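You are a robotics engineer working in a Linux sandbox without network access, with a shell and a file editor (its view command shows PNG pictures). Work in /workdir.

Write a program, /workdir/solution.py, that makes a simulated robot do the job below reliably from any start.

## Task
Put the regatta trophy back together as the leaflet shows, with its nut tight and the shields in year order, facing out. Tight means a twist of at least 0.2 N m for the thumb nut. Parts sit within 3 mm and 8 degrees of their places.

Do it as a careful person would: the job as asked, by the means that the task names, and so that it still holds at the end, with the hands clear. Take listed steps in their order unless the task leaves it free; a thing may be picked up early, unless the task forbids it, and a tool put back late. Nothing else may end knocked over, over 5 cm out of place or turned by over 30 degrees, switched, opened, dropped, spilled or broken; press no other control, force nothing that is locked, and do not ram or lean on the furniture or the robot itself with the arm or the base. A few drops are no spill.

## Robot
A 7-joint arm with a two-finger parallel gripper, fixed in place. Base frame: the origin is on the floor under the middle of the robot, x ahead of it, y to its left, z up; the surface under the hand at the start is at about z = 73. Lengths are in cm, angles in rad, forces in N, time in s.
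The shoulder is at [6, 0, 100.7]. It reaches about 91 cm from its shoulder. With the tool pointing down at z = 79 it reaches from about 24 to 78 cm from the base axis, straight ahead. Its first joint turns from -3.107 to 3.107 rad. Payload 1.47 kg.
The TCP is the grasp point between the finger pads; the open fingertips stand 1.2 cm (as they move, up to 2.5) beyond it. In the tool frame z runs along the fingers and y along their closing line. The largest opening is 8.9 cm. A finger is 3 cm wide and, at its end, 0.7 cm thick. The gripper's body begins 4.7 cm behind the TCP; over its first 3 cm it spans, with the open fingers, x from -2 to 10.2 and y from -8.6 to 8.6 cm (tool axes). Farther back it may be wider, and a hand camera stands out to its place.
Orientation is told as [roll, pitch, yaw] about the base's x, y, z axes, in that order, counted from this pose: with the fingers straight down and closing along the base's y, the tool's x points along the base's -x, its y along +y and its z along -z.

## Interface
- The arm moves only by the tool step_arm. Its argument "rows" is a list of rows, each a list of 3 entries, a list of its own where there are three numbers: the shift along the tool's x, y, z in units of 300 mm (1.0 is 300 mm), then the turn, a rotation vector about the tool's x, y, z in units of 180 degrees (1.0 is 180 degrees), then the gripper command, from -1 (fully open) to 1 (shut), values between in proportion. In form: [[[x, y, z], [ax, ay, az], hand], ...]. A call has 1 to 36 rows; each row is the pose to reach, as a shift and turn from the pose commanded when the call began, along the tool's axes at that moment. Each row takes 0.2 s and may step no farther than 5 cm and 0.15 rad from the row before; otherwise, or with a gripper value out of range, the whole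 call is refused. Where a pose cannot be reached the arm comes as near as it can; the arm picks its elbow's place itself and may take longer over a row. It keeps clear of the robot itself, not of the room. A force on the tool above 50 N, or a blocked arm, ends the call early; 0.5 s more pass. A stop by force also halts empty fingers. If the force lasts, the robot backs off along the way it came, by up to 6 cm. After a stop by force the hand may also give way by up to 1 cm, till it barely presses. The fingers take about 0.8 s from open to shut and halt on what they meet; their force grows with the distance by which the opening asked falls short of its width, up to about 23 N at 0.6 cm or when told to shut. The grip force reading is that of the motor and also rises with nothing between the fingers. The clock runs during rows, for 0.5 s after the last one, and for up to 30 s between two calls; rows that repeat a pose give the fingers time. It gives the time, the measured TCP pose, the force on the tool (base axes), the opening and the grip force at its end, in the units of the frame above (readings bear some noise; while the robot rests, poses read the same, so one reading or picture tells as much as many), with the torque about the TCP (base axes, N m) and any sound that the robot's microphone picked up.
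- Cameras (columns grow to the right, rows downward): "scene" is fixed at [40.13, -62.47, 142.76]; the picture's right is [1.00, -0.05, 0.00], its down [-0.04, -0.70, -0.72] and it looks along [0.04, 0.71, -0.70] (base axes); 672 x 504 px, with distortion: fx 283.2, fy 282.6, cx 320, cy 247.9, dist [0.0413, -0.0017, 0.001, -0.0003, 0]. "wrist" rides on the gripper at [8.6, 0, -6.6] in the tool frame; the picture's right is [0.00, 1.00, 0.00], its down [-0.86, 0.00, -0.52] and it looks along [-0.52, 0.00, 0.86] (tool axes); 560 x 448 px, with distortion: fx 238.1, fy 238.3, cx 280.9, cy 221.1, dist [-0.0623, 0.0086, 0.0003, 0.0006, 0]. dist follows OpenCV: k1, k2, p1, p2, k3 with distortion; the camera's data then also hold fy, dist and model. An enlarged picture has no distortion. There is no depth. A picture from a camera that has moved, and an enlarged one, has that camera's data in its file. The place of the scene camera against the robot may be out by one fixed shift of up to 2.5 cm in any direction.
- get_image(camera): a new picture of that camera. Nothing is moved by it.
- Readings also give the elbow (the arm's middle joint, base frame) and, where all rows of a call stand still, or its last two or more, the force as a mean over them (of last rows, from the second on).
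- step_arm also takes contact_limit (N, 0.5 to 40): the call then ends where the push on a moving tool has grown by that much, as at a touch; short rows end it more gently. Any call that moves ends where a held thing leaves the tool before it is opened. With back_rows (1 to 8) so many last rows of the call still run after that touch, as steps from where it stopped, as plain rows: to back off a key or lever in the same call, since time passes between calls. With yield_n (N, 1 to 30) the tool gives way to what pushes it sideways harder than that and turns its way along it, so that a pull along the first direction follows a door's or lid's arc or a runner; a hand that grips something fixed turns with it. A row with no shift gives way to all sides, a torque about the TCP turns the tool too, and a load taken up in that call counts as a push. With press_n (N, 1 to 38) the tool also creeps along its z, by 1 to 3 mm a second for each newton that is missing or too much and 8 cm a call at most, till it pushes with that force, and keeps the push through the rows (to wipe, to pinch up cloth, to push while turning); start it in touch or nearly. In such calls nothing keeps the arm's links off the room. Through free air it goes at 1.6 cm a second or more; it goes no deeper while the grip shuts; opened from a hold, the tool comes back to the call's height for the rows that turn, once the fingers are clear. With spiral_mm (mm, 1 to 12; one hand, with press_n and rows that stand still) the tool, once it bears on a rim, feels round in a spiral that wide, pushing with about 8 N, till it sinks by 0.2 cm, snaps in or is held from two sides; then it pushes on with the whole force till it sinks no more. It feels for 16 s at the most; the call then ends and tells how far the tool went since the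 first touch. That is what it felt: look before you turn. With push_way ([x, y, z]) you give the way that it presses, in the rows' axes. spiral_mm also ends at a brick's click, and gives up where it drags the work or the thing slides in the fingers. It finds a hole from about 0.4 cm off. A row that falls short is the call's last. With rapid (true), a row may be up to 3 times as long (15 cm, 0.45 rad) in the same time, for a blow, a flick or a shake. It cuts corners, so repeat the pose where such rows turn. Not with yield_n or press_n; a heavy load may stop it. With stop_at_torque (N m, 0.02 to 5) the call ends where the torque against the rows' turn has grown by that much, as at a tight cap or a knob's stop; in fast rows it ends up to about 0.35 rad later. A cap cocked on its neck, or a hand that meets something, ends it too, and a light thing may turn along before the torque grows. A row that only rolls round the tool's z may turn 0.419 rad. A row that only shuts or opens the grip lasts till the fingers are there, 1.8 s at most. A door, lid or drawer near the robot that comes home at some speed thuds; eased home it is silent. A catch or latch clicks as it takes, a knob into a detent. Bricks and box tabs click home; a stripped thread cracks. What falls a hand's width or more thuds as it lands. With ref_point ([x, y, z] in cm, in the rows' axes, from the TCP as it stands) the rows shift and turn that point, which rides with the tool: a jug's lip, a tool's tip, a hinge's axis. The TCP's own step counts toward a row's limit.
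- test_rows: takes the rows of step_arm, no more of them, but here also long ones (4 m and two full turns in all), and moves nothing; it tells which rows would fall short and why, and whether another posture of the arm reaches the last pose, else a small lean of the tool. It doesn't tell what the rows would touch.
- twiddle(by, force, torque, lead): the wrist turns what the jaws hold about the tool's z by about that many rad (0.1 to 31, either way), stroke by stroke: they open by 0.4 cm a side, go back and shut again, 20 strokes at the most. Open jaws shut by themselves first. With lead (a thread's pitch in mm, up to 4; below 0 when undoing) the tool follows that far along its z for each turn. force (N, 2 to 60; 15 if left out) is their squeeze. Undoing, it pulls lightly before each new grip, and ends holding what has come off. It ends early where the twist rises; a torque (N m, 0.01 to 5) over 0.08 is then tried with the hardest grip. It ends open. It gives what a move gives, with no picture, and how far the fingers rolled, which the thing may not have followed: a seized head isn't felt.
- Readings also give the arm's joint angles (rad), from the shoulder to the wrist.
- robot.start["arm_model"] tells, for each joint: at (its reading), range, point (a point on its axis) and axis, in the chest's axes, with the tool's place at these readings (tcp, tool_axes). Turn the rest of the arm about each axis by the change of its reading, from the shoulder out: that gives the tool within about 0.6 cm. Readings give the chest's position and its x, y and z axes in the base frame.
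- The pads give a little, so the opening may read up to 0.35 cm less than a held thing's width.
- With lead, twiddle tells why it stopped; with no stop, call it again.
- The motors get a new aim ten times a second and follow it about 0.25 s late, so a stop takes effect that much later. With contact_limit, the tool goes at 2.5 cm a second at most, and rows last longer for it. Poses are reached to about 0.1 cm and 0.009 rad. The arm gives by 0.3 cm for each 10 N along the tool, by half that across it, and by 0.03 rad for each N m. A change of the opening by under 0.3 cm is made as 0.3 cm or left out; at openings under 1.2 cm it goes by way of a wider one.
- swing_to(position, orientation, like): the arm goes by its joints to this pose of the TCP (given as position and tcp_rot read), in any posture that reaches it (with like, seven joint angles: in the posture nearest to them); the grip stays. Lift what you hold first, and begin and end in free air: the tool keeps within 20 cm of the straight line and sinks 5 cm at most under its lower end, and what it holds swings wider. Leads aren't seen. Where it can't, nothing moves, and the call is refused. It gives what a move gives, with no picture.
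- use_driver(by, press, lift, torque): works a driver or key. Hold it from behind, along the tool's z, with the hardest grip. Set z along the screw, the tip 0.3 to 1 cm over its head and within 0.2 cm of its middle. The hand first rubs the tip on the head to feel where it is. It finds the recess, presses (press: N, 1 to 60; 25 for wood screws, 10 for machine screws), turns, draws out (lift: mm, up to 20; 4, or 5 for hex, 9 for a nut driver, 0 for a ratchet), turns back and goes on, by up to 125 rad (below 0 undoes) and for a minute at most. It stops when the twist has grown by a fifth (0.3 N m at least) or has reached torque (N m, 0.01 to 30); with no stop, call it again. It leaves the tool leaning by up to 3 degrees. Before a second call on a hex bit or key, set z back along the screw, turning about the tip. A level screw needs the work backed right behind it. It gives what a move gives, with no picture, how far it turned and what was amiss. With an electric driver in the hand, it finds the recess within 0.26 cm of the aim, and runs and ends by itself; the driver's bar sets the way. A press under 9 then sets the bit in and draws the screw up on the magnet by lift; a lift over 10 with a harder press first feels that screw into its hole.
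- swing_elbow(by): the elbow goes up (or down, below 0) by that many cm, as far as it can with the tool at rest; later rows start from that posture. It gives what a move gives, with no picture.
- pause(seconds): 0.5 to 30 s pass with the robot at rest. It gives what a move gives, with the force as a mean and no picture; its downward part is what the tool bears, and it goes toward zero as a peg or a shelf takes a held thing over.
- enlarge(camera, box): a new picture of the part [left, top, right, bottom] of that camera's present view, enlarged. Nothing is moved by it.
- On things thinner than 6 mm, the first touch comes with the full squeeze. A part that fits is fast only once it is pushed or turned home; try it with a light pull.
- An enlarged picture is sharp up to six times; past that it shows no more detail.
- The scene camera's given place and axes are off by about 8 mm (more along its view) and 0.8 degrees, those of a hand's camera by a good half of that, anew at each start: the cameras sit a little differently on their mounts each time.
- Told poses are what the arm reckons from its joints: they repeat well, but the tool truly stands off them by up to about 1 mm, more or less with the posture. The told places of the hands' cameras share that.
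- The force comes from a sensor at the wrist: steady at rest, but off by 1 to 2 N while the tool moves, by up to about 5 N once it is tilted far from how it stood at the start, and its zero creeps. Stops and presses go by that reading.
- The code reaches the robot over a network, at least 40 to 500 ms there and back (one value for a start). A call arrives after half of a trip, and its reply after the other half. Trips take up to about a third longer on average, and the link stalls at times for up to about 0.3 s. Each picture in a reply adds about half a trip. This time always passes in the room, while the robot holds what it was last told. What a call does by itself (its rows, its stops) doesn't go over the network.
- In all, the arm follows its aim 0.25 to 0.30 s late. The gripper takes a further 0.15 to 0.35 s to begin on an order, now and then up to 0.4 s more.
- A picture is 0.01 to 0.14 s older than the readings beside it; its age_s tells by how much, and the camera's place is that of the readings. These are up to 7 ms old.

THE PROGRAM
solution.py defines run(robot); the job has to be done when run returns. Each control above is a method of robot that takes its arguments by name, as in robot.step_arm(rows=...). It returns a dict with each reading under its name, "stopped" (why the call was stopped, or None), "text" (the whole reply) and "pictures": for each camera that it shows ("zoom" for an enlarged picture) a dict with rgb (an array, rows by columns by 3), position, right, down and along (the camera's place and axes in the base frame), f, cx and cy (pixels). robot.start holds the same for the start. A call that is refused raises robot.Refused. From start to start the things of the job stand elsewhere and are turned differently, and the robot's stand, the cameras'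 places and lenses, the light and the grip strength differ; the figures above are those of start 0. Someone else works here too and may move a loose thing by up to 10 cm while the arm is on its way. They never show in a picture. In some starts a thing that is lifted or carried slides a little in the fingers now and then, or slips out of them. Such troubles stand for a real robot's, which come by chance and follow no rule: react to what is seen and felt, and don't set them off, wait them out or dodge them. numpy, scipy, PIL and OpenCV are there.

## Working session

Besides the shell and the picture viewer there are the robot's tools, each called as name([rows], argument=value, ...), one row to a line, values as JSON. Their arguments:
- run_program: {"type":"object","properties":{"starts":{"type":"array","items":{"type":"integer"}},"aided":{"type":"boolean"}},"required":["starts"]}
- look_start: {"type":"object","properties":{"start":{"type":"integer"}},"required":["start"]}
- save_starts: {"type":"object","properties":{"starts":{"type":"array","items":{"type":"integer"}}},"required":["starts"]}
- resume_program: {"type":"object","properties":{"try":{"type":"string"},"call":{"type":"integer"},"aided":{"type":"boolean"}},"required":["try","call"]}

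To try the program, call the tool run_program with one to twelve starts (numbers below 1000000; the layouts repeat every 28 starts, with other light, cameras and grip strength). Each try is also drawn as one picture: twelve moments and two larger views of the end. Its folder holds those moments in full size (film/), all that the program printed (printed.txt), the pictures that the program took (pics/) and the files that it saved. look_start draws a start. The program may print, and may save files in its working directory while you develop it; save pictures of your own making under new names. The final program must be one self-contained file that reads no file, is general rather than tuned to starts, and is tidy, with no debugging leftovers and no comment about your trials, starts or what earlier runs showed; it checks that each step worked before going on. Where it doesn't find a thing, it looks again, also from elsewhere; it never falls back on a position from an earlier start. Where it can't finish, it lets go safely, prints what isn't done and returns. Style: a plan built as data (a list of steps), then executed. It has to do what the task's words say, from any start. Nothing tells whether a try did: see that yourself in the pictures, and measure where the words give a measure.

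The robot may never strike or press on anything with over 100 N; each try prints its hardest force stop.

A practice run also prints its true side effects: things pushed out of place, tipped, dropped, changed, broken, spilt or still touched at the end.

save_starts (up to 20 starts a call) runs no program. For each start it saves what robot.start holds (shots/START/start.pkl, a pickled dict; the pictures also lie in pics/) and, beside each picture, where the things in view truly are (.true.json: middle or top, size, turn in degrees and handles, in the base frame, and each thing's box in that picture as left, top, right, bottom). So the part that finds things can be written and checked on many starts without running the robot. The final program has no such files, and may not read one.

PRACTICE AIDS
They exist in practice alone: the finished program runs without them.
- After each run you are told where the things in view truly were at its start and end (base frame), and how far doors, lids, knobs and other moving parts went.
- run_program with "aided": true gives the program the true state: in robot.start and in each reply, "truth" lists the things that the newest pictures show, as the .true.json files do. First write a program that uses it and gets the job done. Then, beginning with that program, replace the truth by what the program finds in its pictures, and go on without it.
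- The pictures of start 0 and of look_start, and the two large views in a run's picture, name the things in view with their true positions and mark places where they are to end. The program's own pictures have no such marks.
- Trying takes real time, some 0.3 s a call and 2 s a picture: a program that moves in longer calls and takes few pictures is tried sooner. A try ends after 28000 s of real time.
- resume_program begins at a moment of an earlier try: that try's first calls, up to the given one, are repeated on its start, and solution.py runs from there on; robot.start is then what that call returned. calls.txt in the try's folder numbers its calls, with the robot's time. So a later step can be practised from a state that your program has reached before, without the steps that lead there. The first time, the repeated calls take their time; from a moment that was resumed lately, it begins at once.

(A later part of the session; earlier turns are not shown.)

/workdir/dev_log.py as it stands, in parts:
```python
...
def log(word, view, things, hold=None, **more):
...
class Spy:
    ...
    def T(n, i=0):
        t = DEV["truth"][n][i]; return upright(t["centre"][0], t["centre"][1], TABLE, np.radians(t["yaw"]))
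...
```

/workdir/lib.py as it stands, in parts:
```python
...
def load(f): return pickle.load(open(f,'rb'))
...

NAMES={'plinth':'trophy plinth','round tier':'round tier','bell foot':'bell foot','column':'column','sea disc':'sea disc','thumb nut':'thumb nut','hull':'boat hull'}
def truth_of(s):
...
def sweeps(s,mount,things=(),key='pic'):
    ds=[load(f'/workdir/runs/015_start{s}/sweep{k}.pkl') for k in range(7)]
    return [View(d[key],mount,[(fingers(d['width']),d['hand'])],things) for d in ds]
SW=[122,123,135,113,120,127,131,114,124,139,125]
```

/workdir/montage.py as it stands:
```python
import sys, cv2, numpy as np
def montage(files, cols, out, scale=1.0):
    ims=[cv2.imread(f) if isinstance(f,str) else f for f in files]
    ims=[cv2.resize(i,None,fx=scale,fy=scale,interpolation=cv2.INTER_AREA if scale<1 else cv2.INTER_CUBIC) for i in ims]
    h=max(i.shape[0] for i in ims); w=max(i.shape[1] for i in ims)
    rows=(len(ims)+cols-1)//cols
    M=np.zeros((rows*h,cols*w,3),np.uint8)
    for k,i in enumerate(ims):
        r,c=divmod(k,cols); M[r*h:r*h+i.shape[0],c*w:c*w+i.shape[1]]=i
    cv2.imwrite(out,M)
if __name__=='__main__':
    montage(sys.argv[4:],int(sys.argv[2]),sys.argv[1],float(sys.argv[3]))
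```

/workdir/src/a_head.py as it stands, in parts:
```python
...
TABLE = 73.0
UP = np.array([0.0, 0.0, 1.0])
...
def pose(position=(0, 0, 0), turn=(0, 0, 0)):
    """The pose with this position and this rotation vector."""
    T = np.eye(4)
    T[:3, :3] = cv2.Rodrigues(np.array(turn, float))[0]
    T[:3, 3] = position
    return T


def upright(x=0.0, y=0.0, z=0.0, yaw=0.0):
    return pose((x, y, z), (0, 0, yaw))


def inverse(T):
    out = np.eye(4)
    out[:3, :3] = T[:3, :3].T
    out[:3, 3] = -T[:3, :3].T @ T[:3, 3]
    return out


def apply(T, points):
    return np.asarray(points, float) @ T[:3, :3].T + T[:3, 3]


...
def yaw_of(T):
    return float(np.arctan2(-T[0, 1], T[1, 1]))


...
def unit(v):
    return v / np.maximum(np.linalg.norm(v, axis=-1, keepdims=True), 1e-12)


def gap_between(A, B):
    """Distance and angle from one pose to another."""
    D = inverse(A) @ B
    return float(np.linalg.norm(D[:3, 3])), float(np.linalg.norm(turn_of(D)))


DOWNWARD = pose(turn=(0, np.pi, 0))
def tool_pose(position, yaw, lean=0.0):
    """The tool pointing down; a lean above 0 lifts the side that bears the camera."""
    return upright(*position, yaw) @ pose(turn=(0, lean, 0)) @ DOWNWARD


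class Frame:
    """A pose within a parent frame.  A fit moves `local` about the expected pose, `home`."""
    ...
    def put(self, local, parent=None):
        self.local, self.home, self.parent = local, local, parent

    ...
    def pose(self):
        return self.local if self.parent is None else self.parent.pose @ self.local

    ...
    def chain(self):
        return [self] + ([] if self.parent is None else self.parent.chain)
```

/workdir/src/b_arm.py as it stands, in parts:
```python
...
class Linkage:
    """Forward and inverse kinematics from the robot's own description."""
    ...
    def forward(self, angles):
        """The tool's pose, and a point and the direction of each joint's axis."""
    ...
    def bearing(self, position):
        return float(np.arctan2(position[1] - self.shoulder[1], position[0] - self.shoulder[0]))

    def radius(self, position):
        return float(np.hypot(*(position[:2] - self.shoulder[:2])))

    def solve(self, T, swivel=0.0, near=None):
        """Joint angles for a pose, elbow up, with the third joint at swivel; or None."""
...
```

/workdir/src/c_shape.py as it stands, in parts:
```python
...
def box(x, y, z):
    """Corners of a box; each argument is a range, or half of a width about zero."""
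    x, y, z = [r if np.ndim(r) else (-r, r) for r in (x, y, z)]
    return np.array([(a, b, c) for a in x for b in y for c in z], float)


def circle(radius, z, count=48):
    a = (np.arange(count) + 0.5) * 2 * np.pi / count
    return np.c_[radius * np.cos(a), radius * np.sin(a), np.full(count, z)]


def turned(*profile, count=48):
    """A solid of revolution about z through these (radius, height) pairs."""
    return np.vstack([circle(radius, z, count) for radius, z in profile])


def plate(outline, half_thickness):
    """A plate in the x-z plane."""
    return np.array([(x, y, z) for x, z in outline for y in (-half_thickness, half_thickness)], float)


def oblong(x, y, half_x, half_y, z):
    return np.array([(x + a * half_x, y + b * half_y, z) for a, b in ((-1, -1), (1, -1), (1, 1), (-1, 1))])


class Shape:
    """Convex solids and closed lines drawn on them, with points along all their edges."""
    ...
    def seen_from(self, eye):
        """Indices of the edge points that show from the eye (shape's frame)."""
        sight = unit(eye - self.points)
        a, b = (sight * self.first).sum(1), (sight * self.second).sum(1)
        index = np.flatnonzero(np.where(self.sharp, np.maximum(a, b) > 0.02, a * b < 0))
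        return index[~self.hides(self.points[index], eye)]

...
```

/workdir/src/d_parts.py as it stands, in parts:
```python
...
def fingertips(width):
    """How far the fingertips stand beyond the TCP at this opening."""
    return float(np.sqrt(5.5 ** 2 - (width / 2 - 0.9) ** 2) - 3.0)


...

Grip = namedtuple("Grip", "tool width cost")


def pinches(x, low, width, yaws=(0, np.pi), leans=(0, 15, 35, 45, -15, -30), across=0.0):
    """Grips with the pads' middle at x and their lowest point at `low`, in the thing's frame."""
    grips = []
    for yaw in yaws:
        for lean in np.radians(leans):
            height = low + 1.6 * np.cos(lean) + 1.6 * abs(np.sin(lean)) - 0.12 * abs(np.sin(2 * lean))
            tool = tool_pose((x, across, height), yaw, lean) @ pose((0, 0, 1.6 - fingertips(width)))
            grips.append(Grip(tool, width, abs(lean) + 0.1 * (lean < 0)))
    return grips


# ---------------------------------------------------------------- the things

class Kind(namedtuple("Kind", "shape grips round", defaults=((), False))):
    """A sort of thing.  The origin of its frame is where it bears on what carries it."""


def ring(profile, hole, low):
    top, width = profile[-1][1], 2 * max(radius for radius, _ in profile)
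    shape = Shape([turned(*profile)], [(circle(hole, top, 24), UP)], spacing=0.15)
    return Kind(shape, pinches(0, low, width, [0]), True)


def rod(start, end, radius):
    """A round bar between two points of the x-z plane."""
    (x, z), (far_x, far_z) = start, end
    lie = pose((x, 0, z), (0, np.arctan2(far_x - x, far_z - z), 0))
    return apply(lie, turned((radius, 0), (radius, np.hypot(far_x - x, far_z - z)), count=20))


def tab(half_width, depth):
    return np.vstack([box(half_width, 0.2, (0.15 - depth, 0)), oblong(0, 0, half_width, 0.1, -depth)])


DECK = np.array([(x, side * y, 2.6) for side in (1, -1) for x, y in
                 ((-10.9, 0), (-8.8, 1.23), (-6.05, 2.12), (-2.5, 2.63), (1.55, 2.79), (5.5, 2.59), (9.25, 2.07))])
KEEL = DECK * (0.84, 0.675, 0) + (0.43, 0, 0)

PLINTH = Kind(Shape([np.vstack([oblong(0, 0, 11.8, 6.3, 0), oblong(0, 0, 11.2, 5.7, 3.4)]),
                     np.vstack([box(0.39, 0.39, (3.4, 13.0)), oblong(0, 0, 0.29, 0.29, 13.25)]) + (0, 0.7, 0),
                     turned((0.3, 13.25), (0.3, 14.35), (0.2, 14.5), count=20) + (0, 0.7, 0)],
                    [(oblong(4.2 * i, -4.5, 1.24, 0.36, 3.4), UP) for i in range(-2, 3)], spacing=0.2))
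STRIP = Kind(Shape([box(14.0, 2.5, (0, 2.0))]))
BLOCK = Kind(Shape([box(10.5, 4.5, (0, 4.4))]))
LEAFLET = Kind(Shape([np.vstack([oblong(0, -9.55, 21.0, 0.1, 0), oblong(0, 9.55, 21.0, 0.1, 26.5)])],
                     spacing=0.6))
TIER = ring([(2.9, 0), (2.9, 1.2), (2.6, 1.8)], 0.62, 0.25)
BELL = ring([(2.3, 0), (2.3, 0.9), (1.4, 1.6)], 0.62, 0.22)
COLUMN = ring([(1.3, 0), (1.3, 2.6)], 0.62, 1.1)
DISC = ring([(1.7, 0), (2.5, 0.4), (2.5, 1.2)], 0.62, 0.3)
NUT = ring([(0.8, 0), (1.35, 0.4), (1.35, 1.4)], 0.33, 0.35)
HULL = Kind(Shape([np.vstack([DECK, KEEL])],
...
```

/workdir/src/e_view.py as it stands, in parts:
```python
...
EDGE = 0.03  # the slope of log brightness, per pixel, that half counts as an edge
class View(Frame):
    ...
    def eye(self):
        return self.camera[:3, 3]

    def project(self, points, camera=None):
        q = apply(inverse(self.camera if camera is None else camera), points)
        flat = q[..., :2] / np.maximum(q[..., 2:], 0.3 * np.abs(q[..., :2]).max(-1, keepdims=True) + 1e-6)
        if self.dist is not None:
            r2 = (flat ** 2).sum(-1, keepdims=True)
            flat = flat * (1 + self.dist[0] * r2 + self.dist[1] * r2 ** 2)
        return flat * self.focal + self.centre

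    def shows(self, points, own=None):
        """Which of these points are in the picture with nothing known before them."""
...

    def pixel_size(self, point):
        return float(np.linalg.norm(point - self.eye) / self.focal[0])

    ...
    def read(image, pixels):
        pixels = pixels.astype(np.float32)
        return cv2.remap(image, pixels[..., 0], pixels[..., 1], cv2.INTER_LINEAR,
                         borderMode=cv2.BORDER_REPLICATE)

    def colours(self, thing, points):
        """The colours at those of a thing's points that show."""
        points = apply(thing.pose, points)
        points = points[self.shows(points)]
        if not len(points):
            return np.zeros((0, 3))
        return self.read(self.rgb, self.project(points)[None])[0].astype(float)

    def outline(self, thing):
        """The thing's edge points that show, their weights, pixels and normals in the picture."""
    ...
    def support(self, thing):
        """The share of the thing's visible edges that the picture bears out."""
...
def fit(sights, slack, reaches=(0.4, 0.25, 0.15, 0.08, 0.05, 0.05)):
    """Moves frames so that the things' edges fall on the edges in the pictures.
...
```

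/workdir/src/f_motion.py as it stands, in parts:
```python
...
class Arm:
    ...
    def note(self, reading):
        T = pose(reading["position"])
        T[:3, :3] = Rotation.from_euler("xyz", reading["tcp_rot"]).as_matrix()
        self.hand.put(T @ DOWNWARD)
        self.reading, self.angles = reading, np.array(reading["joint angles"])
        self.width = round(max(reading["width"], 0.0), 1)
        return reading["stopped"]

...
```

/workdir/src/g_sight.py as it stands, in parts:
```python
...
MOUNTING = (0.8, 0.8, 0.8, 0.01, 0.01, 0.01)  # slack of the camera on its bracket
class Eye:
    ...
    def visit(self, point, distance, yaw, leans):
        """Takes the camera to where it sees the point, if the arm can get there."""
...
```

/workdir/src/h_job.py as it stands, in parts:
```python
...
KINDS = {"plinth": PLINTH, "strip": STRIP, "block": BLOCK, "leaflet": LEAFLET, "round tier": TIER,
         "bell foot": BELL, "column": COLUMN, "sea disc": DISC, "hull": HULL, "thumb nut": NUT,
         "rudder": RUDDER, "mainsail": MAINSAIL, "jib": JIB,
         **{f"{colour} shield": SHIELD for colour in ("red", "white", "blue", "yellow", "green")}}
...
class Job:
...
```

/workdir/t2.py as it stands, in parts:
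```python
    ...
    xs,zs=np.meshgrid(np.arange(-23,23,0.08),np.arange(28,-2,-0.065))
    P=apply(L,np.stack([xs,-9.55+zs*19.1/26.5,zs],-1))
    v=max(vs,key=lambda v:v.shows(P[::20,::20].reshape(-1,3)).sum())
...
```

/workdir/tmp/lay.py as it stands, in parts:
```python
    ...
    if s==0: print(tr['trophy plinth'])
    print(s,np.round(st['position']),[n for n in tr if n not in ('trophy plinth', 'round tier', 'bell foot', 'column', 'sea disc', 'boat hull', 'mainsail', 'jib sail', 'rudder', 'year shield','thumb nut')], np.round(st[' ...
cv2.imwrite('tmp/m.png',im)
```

View /workdir/tmp/m.png

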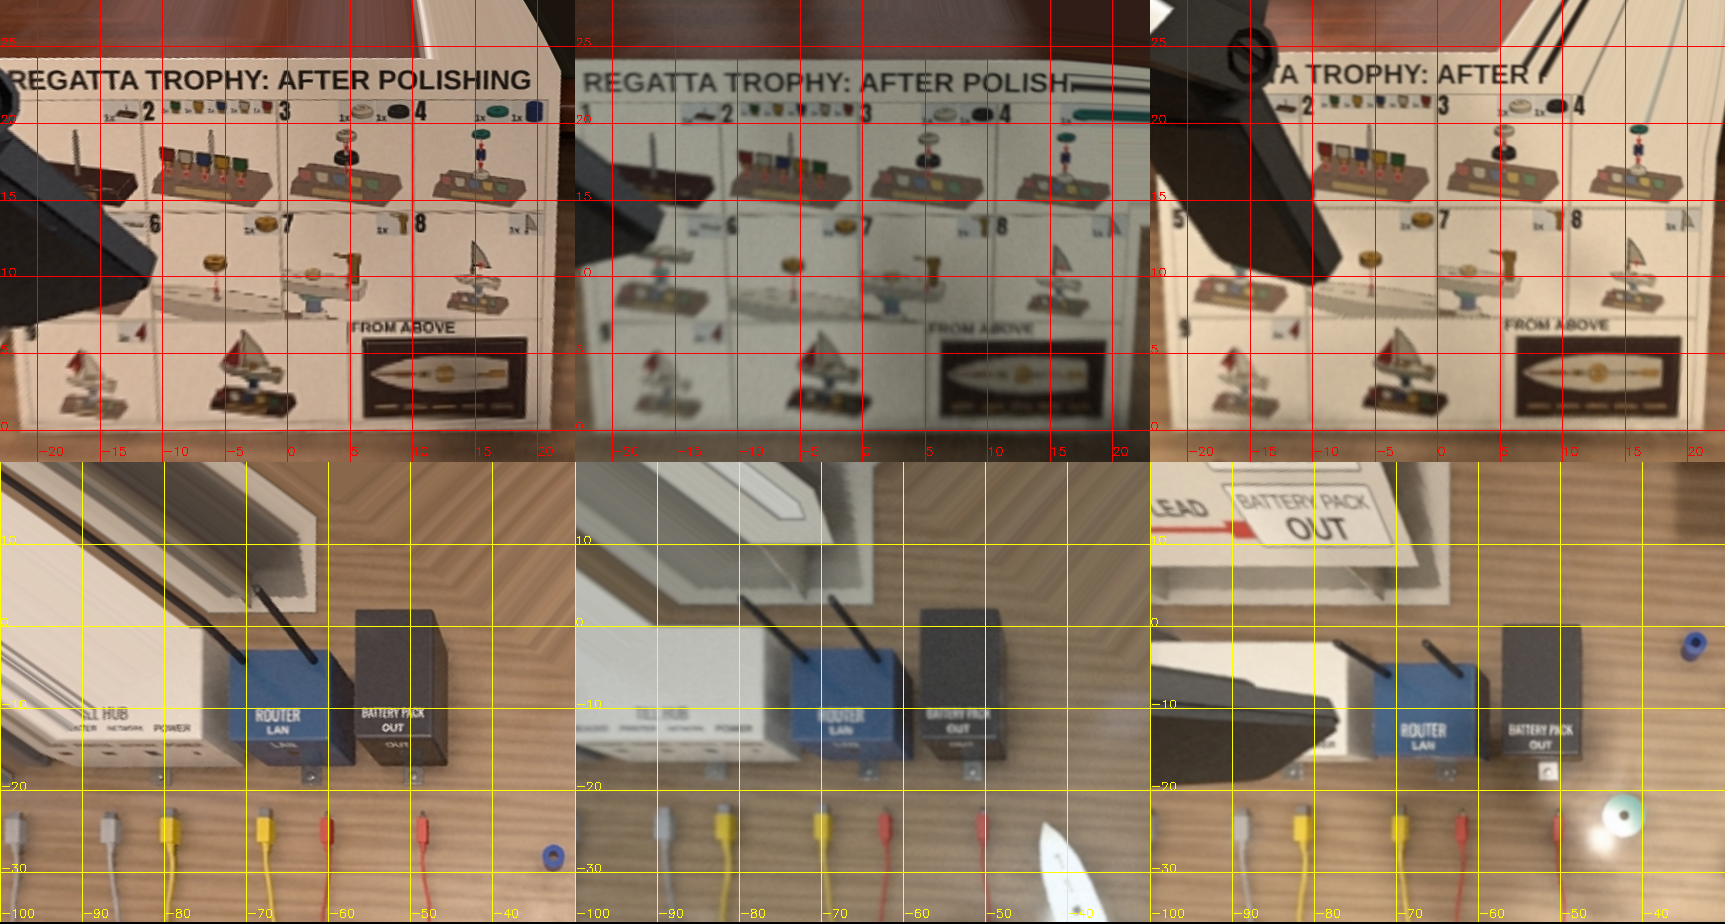

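```bash
cd /workdir; sed -i 's/-9.55+zs\*19.1\/26.5/-9.6+zs*13.4\/26.5/' t2.py; sed -i "s#os.system.*#os.system('python montage.py tmp/m.png 3 1 tmp/l125.png tmp/l127.png tmp/l122.png')#" t2.py; python t2.py >/dev/null
```

```text
(no output)
```

View /workdir/tmp/m.png

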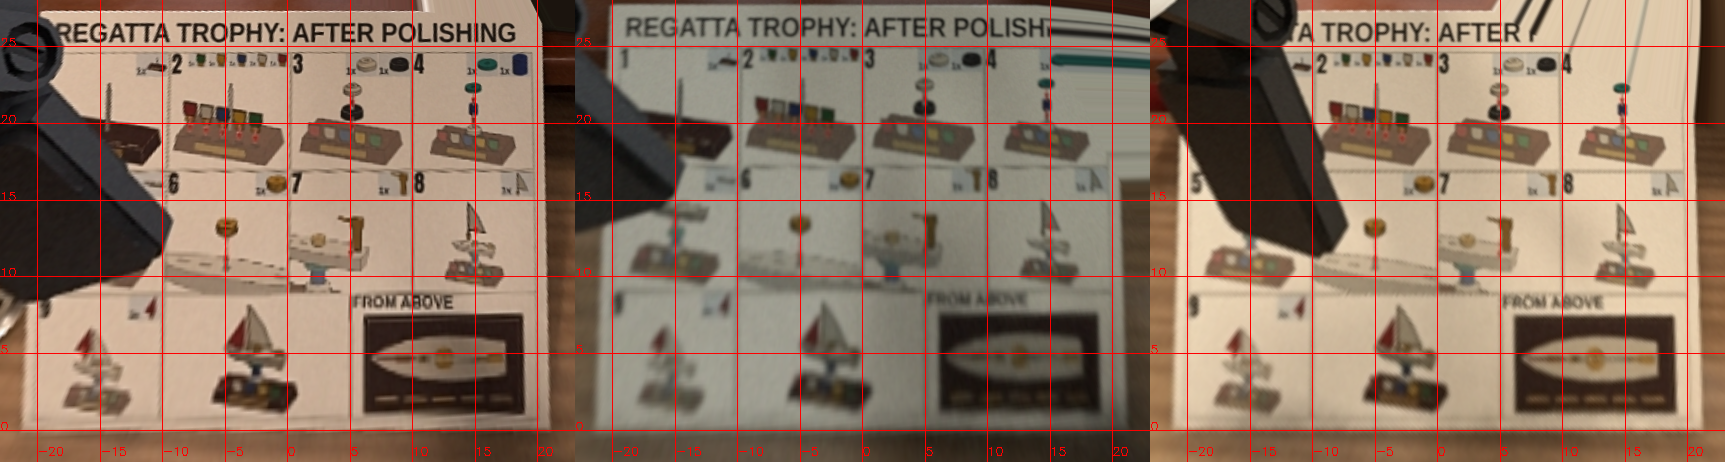

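```bash
cd /workdir; tail -4 runs/014_start7/calls.txt; tail -4 runs/014_start11/calls.txt; cat > t3.py <<'E'
from lib import *
class Sim(FakeRobot):
    def __init__(s,st): super().__init__(st); s.L=Linkage(s.start); s.q=np.array(s.start['joint angles']); s.n=0
    def rep(s,T):
        return dict(position=list(T[:3,3]),tcp_rot=list(Rotation.from_matrix((T@DOWNWARD)[:3,:3]).as_euler('xyz')),width=8.89,stopped=None,**{'joint angles':list(s.q)})
    def swing_to(s,position,orientation,like):
        s.q=np.array(like); T=s.L.forward(s.q)[0]; print('   swing',s.q.round(2),T[:3,3].round(1),'r',round(s.L.radius(T[:3,3])),'zz',T[2,2].round(2)); return s.rep(T)
    def step_arm(s,rows,**k): return s.rep(s.L.forward(s.q)[0])
for st in (7,11):
    job=Job(Sim(st)); tp_=load(f'runs/014_start{st}/true.pkl'); arm=job.arm
    for n,t in job.things.items(): t.put(tp_[n])
    arm.things[:]=job.things.values()
    az=np.radians(-60); T=tool_pose((6+50*np.cos(az),50*np.sin(az),113),az+1.57,-0.25); q=arm.linkage.solve(T); job.robot.q=q; arm.note(job.robot.rep(T))
    pl=job.things['plinth']; heading=arm.linkage.bearing(pl.pose[:3,3])
    for turn, lean in ((0.9, 0), (1.6, 0.5), (2.4, -0.1), (3.14, 0.6), (3.9, -0.1), (4.7, 0.5), (5.4, 0)):
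        print(st,turn,job.eye.visit(apply(pl.pose,(0,0,4)),27,heading+turn,(lean,0.2)))
    strip=job.things['strip']
    if st==7:
      for side in (1,-1): print('strip',job.eye.visit(apply(strip.pose,(0,0,3.5)),26,yaw_of(strip.pose)+side*1.57,(-0.2,0,0.2)))
print(arm.linkage.limits.T)
E
python t3.py; cut -d' ' -f1,4 runs/014_start7/calls.txt | tail -32 | tr '\n' ' '; echo; cut -d' ' -f1,4 runs/014_start11/calls.txt | tail -22 | tr '\n' ' '
```

```text
37 50.3 s swing_to
38 51.4 s step_arm
39 51.5 s enlarge
40 55.9 s swing_to
24 37.0 s swing_to
25 38.2 s step_arm
26 38.4 s enlarge
27 41.1 s swing_to
   swing [-0.48  0.12  0.    1.6   0.17  1.44  1.72] [ 53.1 -19.9 107.2] r 51 zz -0.99
   swing [0.22 0.13 0.   1.74 0.08 1.28 1.99] [ 55.8  12.9 101.5] r 51 zz -1.0
   swing [ 0.91  0.14  0.    1.89 -0.    1.11  2.25] [37.2 40.4 96. ] r 51 zz -1.0
7 0.9 True
   swing [ 1.29  0.3   0.    1.8  -0.49  1.28  2.13] [29.5 45.5 93.3] r 51 zz -0.88
7 1.6 True
   swing [0.86 0.21 0.   1.79 0.07 1.22 0.67] [38.5 39.8 96. ] r 51 zz -1.0
7 2.4 True
   swing [ 1.2  -0.21 -0.4   2.3  -0.54  0.79  0.74] [43.  29.6 98.3] r 47 zz -0.91
   swing [ 1.53 -0.63 -0.8   2.82 -1.14  0.36  0.82] [30.3 30.7 92.2] r 39 zz -0.83
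7 3.14 True
   swing [ 1.24 -0.21 -0.4   2.31 -0.61  0.79  0.06] [42.4 30.9 98.7] r 48 zz -0.89
   swing [ 0.94  0.21  0.    1.79 -0.07  1.22 -0.69] [37.3 40.7 96. ] r 51 zz -1.0
7 3.9 True
   swing [ 0.51  0.31  0.    1.78  0.48  1.29 -2.14] [45.  33.4 93.3] r 51 zz -0.88
7 4.7 True
   swing [ 0.89  0.14  0.    1.89 -0.    1.11 -2.27] [38.2 39.6 96. ] r 51 zz -1.0
7 5.4 True
   swing [ 0.37 -0.41  0.4   2.29  0.39  1.13  0.12] [ 30.   32.2 102.4] r 40 zz -0.97
   swing [-0.15 -0.97  0.8   2.69  0.78  1.14  2.52] [28.9 22.4 94.4] r 32 zz -0.98
strip True
   swing [ 0.31 -0.56  0.4   2.46  0.39  1.2   1.26] [27.5 26.  98.7] r 34 zz -0.99
   swing [ 0.77 -0.15  0.    2.24  0.    1.25  0.  ] [32.5 25.8 94.4] r 37 zz -0.98
strip True
   swing [-0.54  0.09  0.    1.72  0.12  1.35  1.85] [ 50.5 -23.4 104.3] r 50 zz -0.99
   swing [ 0.09  0.06  0.    1.99 -0.    1.09  2.25] [54.4  4.5 96.1] r 49 zz -1.0
11 0.9 True
   swing [ 0.49  0.22  0.    1.89 -0.49  1.26  2.15] [53.  13.6 93.4] r 49 zz -0.88
11 1.6 True
   swing [0.04 0.14 0.   1.88 0.07 1.2  0.67] [55.   3.1 96. ] r 49 zz -1.0
11 2.4 True
   swing [-0.25 -0.32  0.4   2.39  0.62  0.83 -0.07] [48.8 13.1 98.8] r 45 zz -0.9
   swing [-0.54 -0.77  0.8   2.89  1.18  0.46 -0.81] [42.8  2.9 92.3] r 37 zz -0.83
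11 3.14 True
   swing [-0.21 -0.32  0.4   2.38  0.55  0.83 -0.75] [48.1 14.2 98.5] r 44 zz -0.92
   swing [ 0.13  0.14  0.    1.88 -0.07  1.2  -0.69] [54.9  4.7 96. ] r 49 zz -1.0
11 3.9 True
   swing [-0.32  0.24  0.    1.87  0.48  1.27 -2.16] [54.8 -5.8 93.4] r 49 zz -0.88
11 4.7 True
   swing [ 0.07  0.07  0.    1.98 -0.    1.09 -2.27] [54.6  3.4 96.1] r 49 zz -1.0
11 5.4 True
[[-3.054 -2.025 -3.054 -0.052 -3.054 -1.658 -3.054]
 [ 3.054  2.059  3.054  3.159  3.054  3.107  3.054]]
9 swing_to 10 get_image 11 swing_to 12 get_image 13 swing_to 14 get_image 15 swing_to 16 swing_to 17 swing_to 18 step_arm 19 enlarge 20 swing_to 21 step_arm 22 enlarge 23 swing_to 24 step_arm 25 enlarge 26 swing_to 27 swing_to 28 step_arm 29 enlarge 30 swing_to 31 swing_to 32 step_arm 33 enlarge 34 swing_to 35 step_arm 36 enlarge 37 swing_to 38 step_arm 39 enlarge 40 swing_to 
6 get_image 7 swing_to 8 get_image 9 swing_to 10 get_image 11 swing_to 12 get_image 13 swing_to 14 get_image 15 swing_to 16 get_image 17 swing_to 18 swing_to 19 step_arm 20 enlarge 21 swing_to 22 step_arm 23 enlarge 24 swing_to 25 step_arm 26 enlarge 27 swing_to 
```

```bash
cd /workdir; python - <<'E'
import re
s=open('src/d_parts.py').read()
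a=s.index('# ---------------------------------------------------------------- the things')
head=s[:a]
head=head.replace('''Grip = namedtuple("Grip", "tool width cost")
''','''# A grip: the tool's pose in a thing's frame, the thing's width there, how far the grip is to be
# avoided, and how far above its seat the thing has to be let go.
Grip = namedtuple("Grip", "tool width cost short")
''')
head=head[:head.index('def pinches')]+'''def pinches(x, low, width, leans=(0, 15, 25, 35, 45, -15, -30), rest=np.eye(4), y=0.0, cost=0.0, short=0.0):
    """Grips from above on a thing at this rest: the pads' middle over x, y, their lowest point at `low`."""
    grips = []
    for yaw in (0, np.pi):
        for lean in np.radians(leans):
            height = low + 1.6 * np.cos(lean) + 1.6 * abs(np.sin(lean)) - 0.12 * abs(np.sin(2 * lean))
            tool = tool_pose((x, y, height), yaw, lean) @ pose((0, 0, 1.6 - fingertips(width)))
            grips.append(Grip(inverse(rest) @ tool, width, cost, short))
    return grips


'''
body='''# ---------------------------------------------------------------- the things

# A sort of thing.  Its origin is where it bears on what carries it, and its rests are the poses in
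# which it can lie on level ground.  A round thing is the same however it is turned about its z.
Kind = namedtuple("Kind", "shape rests grips round", defaults=((np.eye(4),), (), False))
OVER = (-35, 45, 55)  # leans of the grips that turn a thing over by a right angle


def ring(profile, hole, low):
    top, radius = profile[-1][1], max(radius for radius, _ in profile)
    shape = Shape([turned(*profile)], [(circle(hole, top, 24), UP), (circle(hole, 0, 24), -UP)], spacing=0.15)
    on_edge, face_down = pose((-top / 2, 0, radius), (0, np.pi / 2, 0)), pose((0, 0, top), (np.pi, 0, 0))
    rests, grips = [np.eye(4), on_edge], pinches(0, low, 2 * radius)
    if len(profile) > 2:
        rests.append(face_down)
    for rest in rests[::2]:
        for side in (1, -1):
            grips += pinches(side * max(2.4 - radius, 0), low, 2 * radius, OVER, rest, cost=0.3)
    return Kind(shape, rests, grips, True)


def flat(shape, grips, left, right, height, short=0.0):
    """A part that stands in a slot.  Once it lies on its side, it is taken from left to right."""
    hull = ConvexHull(shape.vertices)
    sides = np.diff(shape.vertices[hull.simplices], axis=1)
    areas = np.linalg.norm(np.cross(sides[:, 0], sides[:, 1]), axis=1)
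    rests = []
    for side in (1, -1):
        *normal, offset = hull.equations[np.argmax(areas * (side * hull.equations[:, 1] > 0.9))]
        up = -np.array(normal)
        ahead = unit(UP - up[2] * up)
        rest = pose((0, 0, -offset))
        rest[:3, :3] = ahead, np.cross(up, ahead), up
        x, y, _ = apply(rest, ((left + right) / 2, 0, height))
        rests.append(rest)
        grips = grips + pinches(x, 0.06, right - left, OVER, rest, y, 1.0, short)
    return Kind(shape, rests, grips)


def rod(start, end, radius):
    """A round bar between two points of the x-z plane."""
    (x, z), (far_x, far_z) = start, end
    lie = pose((x, 0, z), (0, np.arctan2(far_x - x, far_z - z), 0))
    return apply(lie, turned((radius, 0), (radius, np.hypot(far_x - x, far_z - z)), count=20))


def tab(half_width, depth):
    return np.vstack([box(half_width, 0.2, (0.15 - depth, 0)), oblong(0, 0, half_width, 0.1, -depth)])


DECK = np.array([(x, side * y, 2.6) for side in (1, -1) for x, y in
                 ((-10.9, 0), (-8.8, 1.23), (-6.05, 2.12), (-2.5, 2.63), (1.55, 2.79), (5.5, 2.59), (9.25, 2.07))])
KEEL = DECK * (0.84, 0.675, 0) + (0.43, 0, 0)
SHEET = pose((0, -9.6, 0), (np.arctan2(26.5, 15.1), 0, 0))  # the leaflet's printed face

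PLINTH = Kind(Shape([np.vstack([oblong(0, 0, 11.8, 6.3, 0), oblong(0, 0, 11.2, 5.7, 3.4)]),
                     np.vstack([box(0.39, 0.39, (3.4, 13.0)), oblong(0, 0, 0.29, 0.29, 13.25)]) + (0, 0.7, 0),
                     turned((0.3, 13.25), (0.3, 14.35), (0.2, 14.5), count=20) + (0, 0.7, 0)],
                    [(oblong(4.2 * i, -4.5, 1.24, 0.36, 3.4), UP) for i in range(-2, 3)], spacing=0.2))
STRIP = Kind(Shape([box(14.0, 2.5, (0, 2.0))]))
BLOCK = Kind(Shape([box(10.5, 4.5, (0, 4.4))]))
LEAFLET = Kind(Shape([apply(SHEET, box(21.0, (0, 30.5), (-0.1, 0)))],
                     [(apply(SHEET, oblong(12.6, 4.75, 6.5, 3.4, 0)), SHEET[:3, 2])], spacing=0.5))
FURNITURE = Kind(Shape([box((-70, 130), (4.0, 30), (18.0, 23.5)),  # in the leaflet's frame: window sill,
                        box((12, 42), (5.5, 24), (23, 64)),  # the cup on it,
                        box((-130, 130), (21, 30), (0, 64)),  # wall,
                        box((-130, -44), (-18.5, 21), (0, 7.5)),  # till boxes,
                        box((-130, -54), (-11, 21), (0, 15)),  # their aerials,
                        box((-130, -58), (0, 21), (0, 45)),  # their notice,
                        box((56, 130), (-45, 21), (0, 17))], spacing=2.0))  # bottles
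TIER = ring([(2.9, 0), (2.9, 1.2), (2.6, 1.8)], 0.62, 0.25)
BELL = ring([(2.3, 0), (2.3, 0.9), (1.4, 1.6)], 0.62, 0.22)
COLUMN = ring([(1.3, 0), (1.3, 2.6)], 0.62, 1.1)
DISC = ring([(1.7, 0), (2.5, 0.4), (2.5, 1.2)], 0.62, 0.3)
NUT = ring([(0.8, 0), (1.35, 0.4), (1.35, 1.4)], 0.33, 0.35)
HULL = Kind(Shape([np.vstack([DECK, KEEL])],
                  [(oblong(x, 0, half_x, half_y, 2.6), UP) for x, half_x, half_y in
                   ((-6.0, 0.85, 0.26), (-2.9, 0.76, 0.26), (0, 0.48, 0.48), (7.6, 0.85, 0.26))], spacing=0.15),
            grips=pinches(0.6, 0.8, 5.5))
SHIELD = flat(Shape([plate([(-1.1, 0), (1.1, 0), (1.7, 1.0), (1.7, 3.2), (-1.7, 3.2), (-1.7, 1.0)], 0.19),
                     tab(1.1, 1.2)], spacing=0.12),
              pinches(0, 1.0, 0.4), -1.7, 1.7, 2.3)
RUDDER = flat(Shape([box(1.05, 0.48, (0, 1.57)), rod((-1.05, 0.92), (-3.6, 1.19), 0.18), tab(0.8, 4.0)],
                    spacing=0.12),
              pinches(0, 0.3, 1.0), -3.6, 1.05, 1.19, 1.2)
MAINSAIL = flat(Shape([box(0.89, 0.38, (0, 0.38)), rod((0, 0.38), (0, 13.6), 0.29),
                       rod((0.29, 2.2), (8.15, 2.2), 0.17), tab(0.7, 2.2),
                       plate([(0.29, 2.36), (7.86, 2.36), (5.05, 8.02), (0.84, 13.03), (0.29, 13.03)], 0.145)],
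                      spacing=0.15),
                pinches(2.2, 7.3, 0.3), -0.29, 8.15, 2.3)
JIB = flat(Shape([box(0.97, 0.38, (0, 0.38)), tab(0.8, 2.2),
                  plate([(-0.85, 0.38), (0.85, 0.38), (1.9, 1.3), (1.9, 10.05), (-4.0, 1.3)], 0.15)], spacing=0.15),
           pinches(0.4, 7.3, 0.3) + pinches(0, 5.0, 0.3), -4.0, 1.9, 1.45, 0.9)


class Thing(Frame):
    """One thing in the room, where it is believed to be."""

    def __init__(self, name, kind):
        super().__init__()
        self.name, self.kind, self.shape = name, kind, kind.shape

    @property
    def corners(self):
        return apply(self.pose, self.shape.vertices)

    @property
    def middle(self):
        return apply(self.pose, self.shape.middle)


'''
open('src/d_parts.py','w').write(head+body)
s=open('src/e_view.py').read()
s=s.replace('''    def pixel_size(self, point):''','''    def open_part(self, skipped):
        """A mask of the picture without the hand and the known things, but for those skipped."""
        mask = np.ones(self.rgb.shape[:2], np.float32)
        screens = list(self.hand) + [(thing.shape, thing.pose) for thing in self.things if thing not in skipped]
        for shape, T in screens:
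            for corners in shape.corners:
                rim = cv2.convexHull(self.project(apply(T, corners)).round().astype(np.int32))
                cv2.fillConvexPoly(mask, rim, 0.0)
        return cv2.erode(mask, np.ones((5, 5)), borderValue=0)

    def pixel_size(self, point):''')
s+='''
def scan(views, group, ground, span, spins, count):
    """The likeliest places on level ground for a group of things, by their edges as seen from above.

    The things have to be put as if they stood on the origin.  `ground` is the pose of the middle
    of the area to search and `span` its half length and half width.  Gives ground poses.
    """
    above, rows = 1000.0 * UP, []
    for thing in group:
        shape, T = thing.shape, thing.pose
        index = shape.seen_from(apply(inverse(T), above))
        rows.append(np.c_[apply(T, shape.points[index]), shape.along[index] @ T[:2, :3].T, shape.lengths[index]])
    rows = np.vstack(rows)
    rows = rows[rows[:, 2] > -0.1]
    length = np.cumsum(rows[:, 5] * np.hypot(rows[:, 3], rows[:, 4]))
    rows = rows[np.searchsorted(length, (np.arange(100) + 0.5) * length[-1] / 100)]
    spots, ways = rows[:, 0] + 1j * rows[:, 1], np.angle(rows[:, 3] + 1j * rows[:, 4])
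    radius = np.abs(spots).max()
    cell = float(np.clip(radius / 30, 0.2, 0.6))
    levels = np.round(rows[:, 2] / cell / 2) * cell * 2
    border = int(radius / cell) + 2
    across, down = (np.array(span) / cell).astype(int)
    x, y = np.meshgrid(np.arange(-across - border, across + border + 1), np.arange(-down - border, down + border + 1))
    plane = apply(ground, cell * np.stack([x, y, 0 * x], axis=-1))

    sums = {level: np.zeros(x.shape, np.complex64) for level in set(levels)}
    counts = {level: np.full(x.shape, 0.3, np.float32) for level in set(levels)}
    for view in views:
        blur = 0.4 * cell / view.pixel_size(np.r_[view.eye[:2], TABLE])
        picture = np.dstack([cv2.GaussianBlur(view.tone, (0, 0), blur), view.open_part(group)])
        for level in sums:
            flat_view = view.read(picture, view.project(plane + level * UP))
            slopes = [cv2.Sobel(flat_view[..., :3], -1, i, 1 - i, scale=0.125) for i in (1, 0)]
            doubled = ((slopes[0] + 1j * slopes[1]) ** 2).sum(2)
            sums[level] += flat_view[..., 3] * doubled / (np.abs(doubled) + (2 * EDGE) ** 2)
            counts[level] += flat_view[..., 3]
    fields = {level: sums[level] / counts[level] for level in sums}

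    peaks = []
    for yaw in np.linspace(0, 2 * np.pi, int(4 * radius / cell) if spins else 1, endpoint=False):
        score = np.zeros((2 * down + 1, 2 * across + 1), np.float32)
        for spot, way, level in zip(spots * np.exp(1j * yaw) / cell, ways + yaw, levels):
            i, j = border + round(spot.imag), border + round(spot.real)
            score -= (fields[level][i:i + 2 * down + 1, j:j + 2 * across + 1] * complex(np.exp(-2j * way))).real
        i, j = np.nonzero(score == cv2.dilate(score, np.ones((7, 7))))
        peaks += [(score[i[k], j[k]], upright(cell * (j[k] - across), cell * (i[k] - down), 0, yaw))
                  for k in np.argsort(-score[i, j])[:count]]
    places = []
    for _, T in sorted(peaks, key=lambda peak: -peak[0]):
        if all(shift > 6 * cell or turn > 0.4 for shift, turn in (gap_between(T, other) for other in places)):
            places.append(T)
        if len(places) == count:
            break
    return [ground @ T for T in places]

'''
open('src/e_view.py','w').write(s)
E
cat > t4.py <<'E'
from lib import *
import sys
for s in SW[:int(sys.argv[1])]:
    tr,raw=truth_of(s); mount=Frame(); known=[]; th={n:Thing(n,k) for n,k in KINDS.items()}
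    for i, c in enumerate(("white", "green", "yellow", "red", "blue")): th[c + " shield"].put(upright(5.6 * (i - 2), 0, 2), th["strip"])
    th["mainsail"].put(pose((-8.15, 2.9, 4.4), (0, 0.03, 0)), th["block"]); th["jib"].put(upright(7.95, 2.95, 4.4), th["block"]); th["rudder"].put(upright(1.42, -3.05, 4.4), th["block"])
    vs=sweeps(s,mount,known); print(s)
    for n in ('plinth','leaflet','block','strip','hull','round tier','sea disc','bell foot','column','thumb nut'):
        t=th[n]; g=[o for o in th.values() if o.chain[-1] is t]; t0=time.time()
        if n in('plinth','leaflet'): c=scan(vs,g,upright(35,15,TABLE),(60,80),True,8)
        else: c=scan(vs,g,th['leaflet'].pose@upright(-5,-18),(58,32),not t.kind.round,8)
        t1=time.time(); known+=g; res=[]
        for T in c:
            for o in g: o.local=o.home
            t.put(T); ss=[v for v in vs if v.shows(t.middle[None],t)[0] or n=='leaflet']
            fit([(v,o) for v in ss for o in g],{t:(1,1,0.03,0.001,0.001,0.1)},(0.6,0.4,0.3,0.2))
            sup=np.mean([v.support(o) for v in ss for o in g if len(v.outline(o)[0])>6] or [0])
            d=gap_between(tr[n],t.pose) if n in tr else (-1,0); ok=d[0]<1.5 and (t.kind.round or d[1]<0.1 or n=='strip' and d[1]>3.04)
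            res.append((sup,ok,t.pose))
        b=max(res,key=lambda r:r[0]); t.put(b[2])
        if n=='plinth':
            fit([(v,t) for v in vs],{t:(1,1,0.03,0.001,0.001,0.1),mount:MOUNTING},(0.6,0.4,0.3,0.2,0.2)); print('  mount',mount.local[:3,3])
        print(' ',n[:7].ljust(7),' '.join(f"{r[0]:.2f}{'*' if r[1] else ' '}" for r in res),'OK ' if b[1] else 'BAD',f'{t1-t0:.1f}+{time.time()-t1:.1f}s')
E
python t4.py 3
```

```text
122
  mount [-0.479  0.384  0.077]
  plinth  0.71* 0.56  0.48  0.45  0.47  0.48  0.38  0.44  OK  1.7+0.5s
  leaflet 0.74* 0.40  0.39  0.35  0.34  0.45  0.31  0.30  OK  2.5+0.5s
  block   0.81* 0.45  0.40  0.38  0.37  0.28  0.27  0.34  OK  2.0+1.1s
  strip   0.00* 0.00* 0.00  0.00  0.00  0.00  0.00  0.00  OK  0.5+0.0s
  hull    0.95* 0.65  0.53  0.59  0.49  0.49  0.38  0.52  OK  0.7+0.6s
  round t 0.80* 0.39  0.51  0.43  0.35  0.46  0.34  0.32  OK  0.5+0.4s
  sea dis 0.84* 0.65  0.35  0.44  0.49  0.39  0.41  OK  0.3+0.4s
  bell fo 0.80* 0.39  0.40  0.26  0.40  0.36  0.42  0.43  OK  0.5+0.4s
  column  0.80* 0.53  0.37  0.44  0.45  0.37  0.36  0.35  OK  0.3+0.3s
  thumb n 0.86* 0.46  0.44  0.43  0.54  0.38  0.53  0.00  OK  0.3+0.2s
123
  mount [-0.348 -0.182  0.288]
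  plinth  0.69* 0.53  0.38  0.44  0.47  0.47  0.48  0.43  OK  1.8+0.6s
  leaflet 0.82* 0.49  0.34  0.38  0.52  0.33  0.41  0.41  OK  2.6+0.5s
  block   0.80* 0.39  0.41  0.41  0.36  0.30  0.34  0.48  OK  2.1+0.9s
  strip   0.00* 0.00* 0.00  0.00  0.00  0.00  0.00  0.00  OK  0.5+0.0s
  hull    0.86* 0.62  0.47  0.55  0.47  0.47  0.48  0.38  OK  0.7+0.6s
  round t 0.79* 0.40  0.49  0.30  0.38  0.46  0.38  0.27  OK  0.5+0.5s
  sea dis 0.85* 0.67  0.30  0.36  0.28  0.39  0.35  0.40  OK  0.3+0.4s
  bell fo 0.82* 0.33  0.40  0.25  0.25  0.32  0.38  0.43  OK  0.5+0.4s
  column  0.79* 0.46  0.63  0.30  0.29  0.46  0.56  0.40  OK  0.3+0.3s
  thumb n 0.87* 0.57  0.59  0.51  0.64  0.34  0.35  0.53  OK  0.3+0.3s
135
  mount [ 0.248 -0.154  0.028]
  plinth  0.80* 0.65  0.45  0.58  0.43  0.41  0.44  0.58  OK  1.8+0.7s
  leaflet 0.79* 0.45  0.36  0.48  0.44  0.41  0.42  0.49  OK  2.7+0.6s
  block   0.80* 0.48  0.41  0.43  0.43  0.39  0.38  0.45  OK  2.1+1.3s
  strip   0.00* 0.00* 0.00  0.00  0.00  0.00  0.00  0.00  OK  0.5+0.0s
  hull    0.85* 0.61  0.47  0.53  0.46  0.48  0.46  0.45  OK  0.7+0.9s
  round t 0.84* 0.42  0.47  0.42  0.35  0.44  0.00  0.26  OK  0.5+0.4s
  sea dis 0.89* 0.63  0.44  0.30  0.54  0.00  OK  0.3+0.2s
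  bell fo 0.83* 0.41  0.40  0.29  0.31  0.42  0.50  0.29  OK  0.5+0.4s
  column  0.87* 0.57  0.50  0.61  0.50  0.38  0.27  0.42  OK  0.3+0.3s
  thumb n 0.88* 0.60  0.60  0.46  0.49  0.36  0.58  0.41  OK  0.3+0.3s
```

```bash
cd /workdir; ls src; python - <<'E'
s=open('t4.py').read()
s=s.replace("ss=[v for v in vs if v.shows(t.middle[None],t)[0] or n=='leaflet']","ss=[v for v in vs if v.shows(t.corners,t).mean()>0.2]")
s=s.replace("""        print(' ',n[:7]""","""        col=''
        if t.kind.round:
            top=t.shape.vertices[:,2].max(); cs=[np.median(c,0) for c in (v.colours(t,circle(0.95,top+0.03,16)) for v in vs) if len(c)>8]
            c=np.log(np.array(cs)+5); col=str(np.median(np.c_[c[:,0]-c[:,1],c[:,2]-c[:,1],c[:,1]],0).round(2))
        if n=='leaflet' and 'red lead' in raw: col=str(apply(inverse(t.pose),raw['red lead'][0]['centre']).round(1))+str((inverse(tr[n])@t.pose)[:2,3] if n in tr else '')
        o=[r[0] for r in res if not r[1]]; print(' ',n[:5],f"{res[0][0]:.2f}{'*' if res[0][1] else '!'}/{max(o):.2f}",'' if b[1] else 'BAD',col,end=';')
        if 0: print(' ',n[:7]""").replace("print(s)","print('\\n',s,end='')").replace("; print('  mount',mount.local[:3,3])","")
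open('t4.py','w').write(s)
E
python t4.py 11
```

```text
a_head.py
b_arm.py
c_shape.py
d_parts.py
e_view.py
f_motion.py
g_sight.py
h_job.py

 122  plint 0.71*/0.56  ;  leafl 0.74*/0.45  [-55.4 -36.7   0.2][-0.872  0.732];  block 0.81*/0.45  ;  strip 0.82*/0.33  ;  hull 0.86*/0.61  ;  round 0.80*/0.51  [ 0.07 -0.08  4.03];  sea d 0.86*/0.65  [-1.19 -0.09  5.11];  bell  0.80*/0.43  [ 0.12 -0.17  5.  ];  colum 0.80*/0.53  [-0.04  0.44  4.14];  thumb 0.86*/0.54  [ 0.39 -1.12  4.53];
 123  plint 0.69*/0.53  ;  leafl 0.82*/0.52  ;  block 0.80*/0.47  ;  strip 0.80*/0.40  ;  hull 0.83*/0.63  ;  round 0.78*/0.49  [ 0.11 -0.11  4.18];  sea d 0.85*/0.67  [-1.2  -0.13  5.1 ];  bell  0.82*/0.43  [ 0.15 -0.18  5.14];  colum 0.80*/0.63  [-0.13  0.52  4.39];  thumb 0.87*/0.64  [ 0.35 -1.05  4.91];
 135  plint 0.79*/0.66  ;  leafl 0.79*/0.49  [-56.  -36.3   0.2][-0.199  0.262];  block 0.81*/0.48  ;  strip 0.80*/0.71  ;  hull 0.86*/0.61  ;  round 0.80*/0.50  [ 0.13 -0.13  3.95];  sea d 0.89*/0.68  [-1.09 -0.14  5.14];  bell  0.83*/0.49  [ 0.15 -0.2   4.96];  colum 0.87*/0.61  [-0.12  0.43  4.42];  thumb 0.88*/0.60  [ 0.35 -1.08  4.94];
 113  plint 0.59*/0.51  ;  leafl 0.56*/0.46  [-54.7 -37.7   0.3][0.925 0.481];  block 0.64*/0.42  ;  strip 0.82*/0.71  ;  hull 0.89*/0.62  ;  round 0.44!/0.47  [ 0.15 -0.12  3.67];  sea d 0.88*/0.63  [-1.15 -0.12  4.79];  bell  0.79*/0.46  [ 0.06 -0.1   5.42];  colum 0.79*/0.49  [-0.11  0.51  4.18];  thumb 0.74*/0.58  [ 0.34 -0.72  4.65];
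 120  plint 0.47!/0.47  ;  leafl 0.63*/0.62  [-56.1 -37.1   0.2][0.315 0.358];  block 0.76*/0.36  ;  strip 0.81*/0.37  ;  hull 0.88*/0.63  ;  round 0.30!/0.46  [ 0.13 -0.1   4.26];  sea d 0.82*/0.67  [-1.14 -0.1   5.07];  bell  0.78*/0.43  [ 0.16 -0.2   4.99];  colum 0.77*/0.71  [-0.04  0.47  4.27];  thumb 0.88*/0.67  [ 0.31 -0.96  5.23];
 127  plint 0.77*/0.53  ;  leafl 0.70*/0.50  [-56.  -36.7   0.2][-0.01   0.337];  block 0.71*/0.41  ;  strip 0.75*/0.36  ;  hull 0.72*/0.51  ;  round 0.77*/0.51  [ 0.02 -0.01  3.46];  sea d 0.80*/0.61  [-0.93 -0.02  4.71];  bell  0.74*/0.42  [-0.   -0.06  4.96];  colum 0.74*/0.53  [-0.13  0.55  4.05];  thumb 0.80*/0.55  [ 0.23 -0.86  4.68];
 131  plint 0.84*/0.66  ;  leafl 0.62*/0.50  ;  block 0.73*/0.42  ;  strip 0.82*/0.43  ;  hull 0.87*/0.71  ;  round 0.81*/0.47  [ 0.11 -0.04  3.8 ];  sea d 0.61*/0.59  [-0.95 -0.06  5.01];  bell  0.77*/0.56  [ 0.11 -0.12  5.17];  colum 0.81*/0.61  [-0.17  0.63  4.24];  thumb 0.89*/0.72  [ 0.33 -1.    4.93];
 114  plint 0.77*/0.57  ;  leafl 0.89*/0.55  [-53.5 -36.1   0.2][-0.282  0.215];  block 0.84*/0.51  ;  strip 0.86*/0.46  ;  hull 0.86*/0.64  ;  round 0.85*/0.53  [0.02 0.01 4.01];  sea d 0.91*/0.68  [-1.18 -0.06  4.7 ];  bell  0.83*/0.44  [ 0.06 -0.1   4.71];  colum 0.88*/0.57  [-0.26  0.64  3.89];  thumb 0.87*/0.57  [ 0.25 -0.96  4.59];
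 124  plint 0.50!/0.50  ;  leafl 0.77*/0.58  ;  block 0.76*/0.42  ;  strip 0.83*/0.77  ;  hull 0.91*/0.64  ;  round 0.84*/0.53  [ 0.1  -0.08  3.8 ];  sea d 0.90*/0.65  [-0.87 -0.08  4.61];  bell  0.81*/0.43  [ 0.1  -0.12  4.79];  colum 0.86*/0.53  [-0.12  0.54  4.  ];  thumb 0.66*/0.44  [ 0.35 -0.82  4.09];
 139  plint 0.67*/0.55  ;  leafl 0.57*/0.50  [-54.3 -36.    0.2][-0.369  0.694];  block 0.78*/0.44  ;  strip 0.83*/0.41  ;  hull 0.92*/0.59  ;  round 0.41!/0.48  [ 0.09 -0.05  3.82];  sea d 0.84*/0.68  [-1.23 -0.04  5.04];  bell  0.82*/0.45  [ 0.11 -0.13  4.94];  colum 0.81*/0.55  [-0.26  0.66  4.33];  thumb 0.82*/0.60  [ 0.35 -0.99  4.67];
 125  plint 0.68*/0.57  ;  leafl 0.66*/0.46  [-54.2 -37.1   0.2][-0.179  0.429];  block 0.70*/0.42  ;  strip 0.67*/0.46  ;  hull 0.63*/0.52  ;  round 0.71*/0.45  [ 0.11 -0.04  3.59];  sea d 0.78*/0.54  [-1.18 -0.07  4.95];  bell  0.68*/0.53  [ 0.18 -0.2   4.7 ];  colum 0.74*/0.56  [-0.18  0.62  4.23];  thumb 0.68*/0.64  [ 0.32 -0.75  4.7 ];
```

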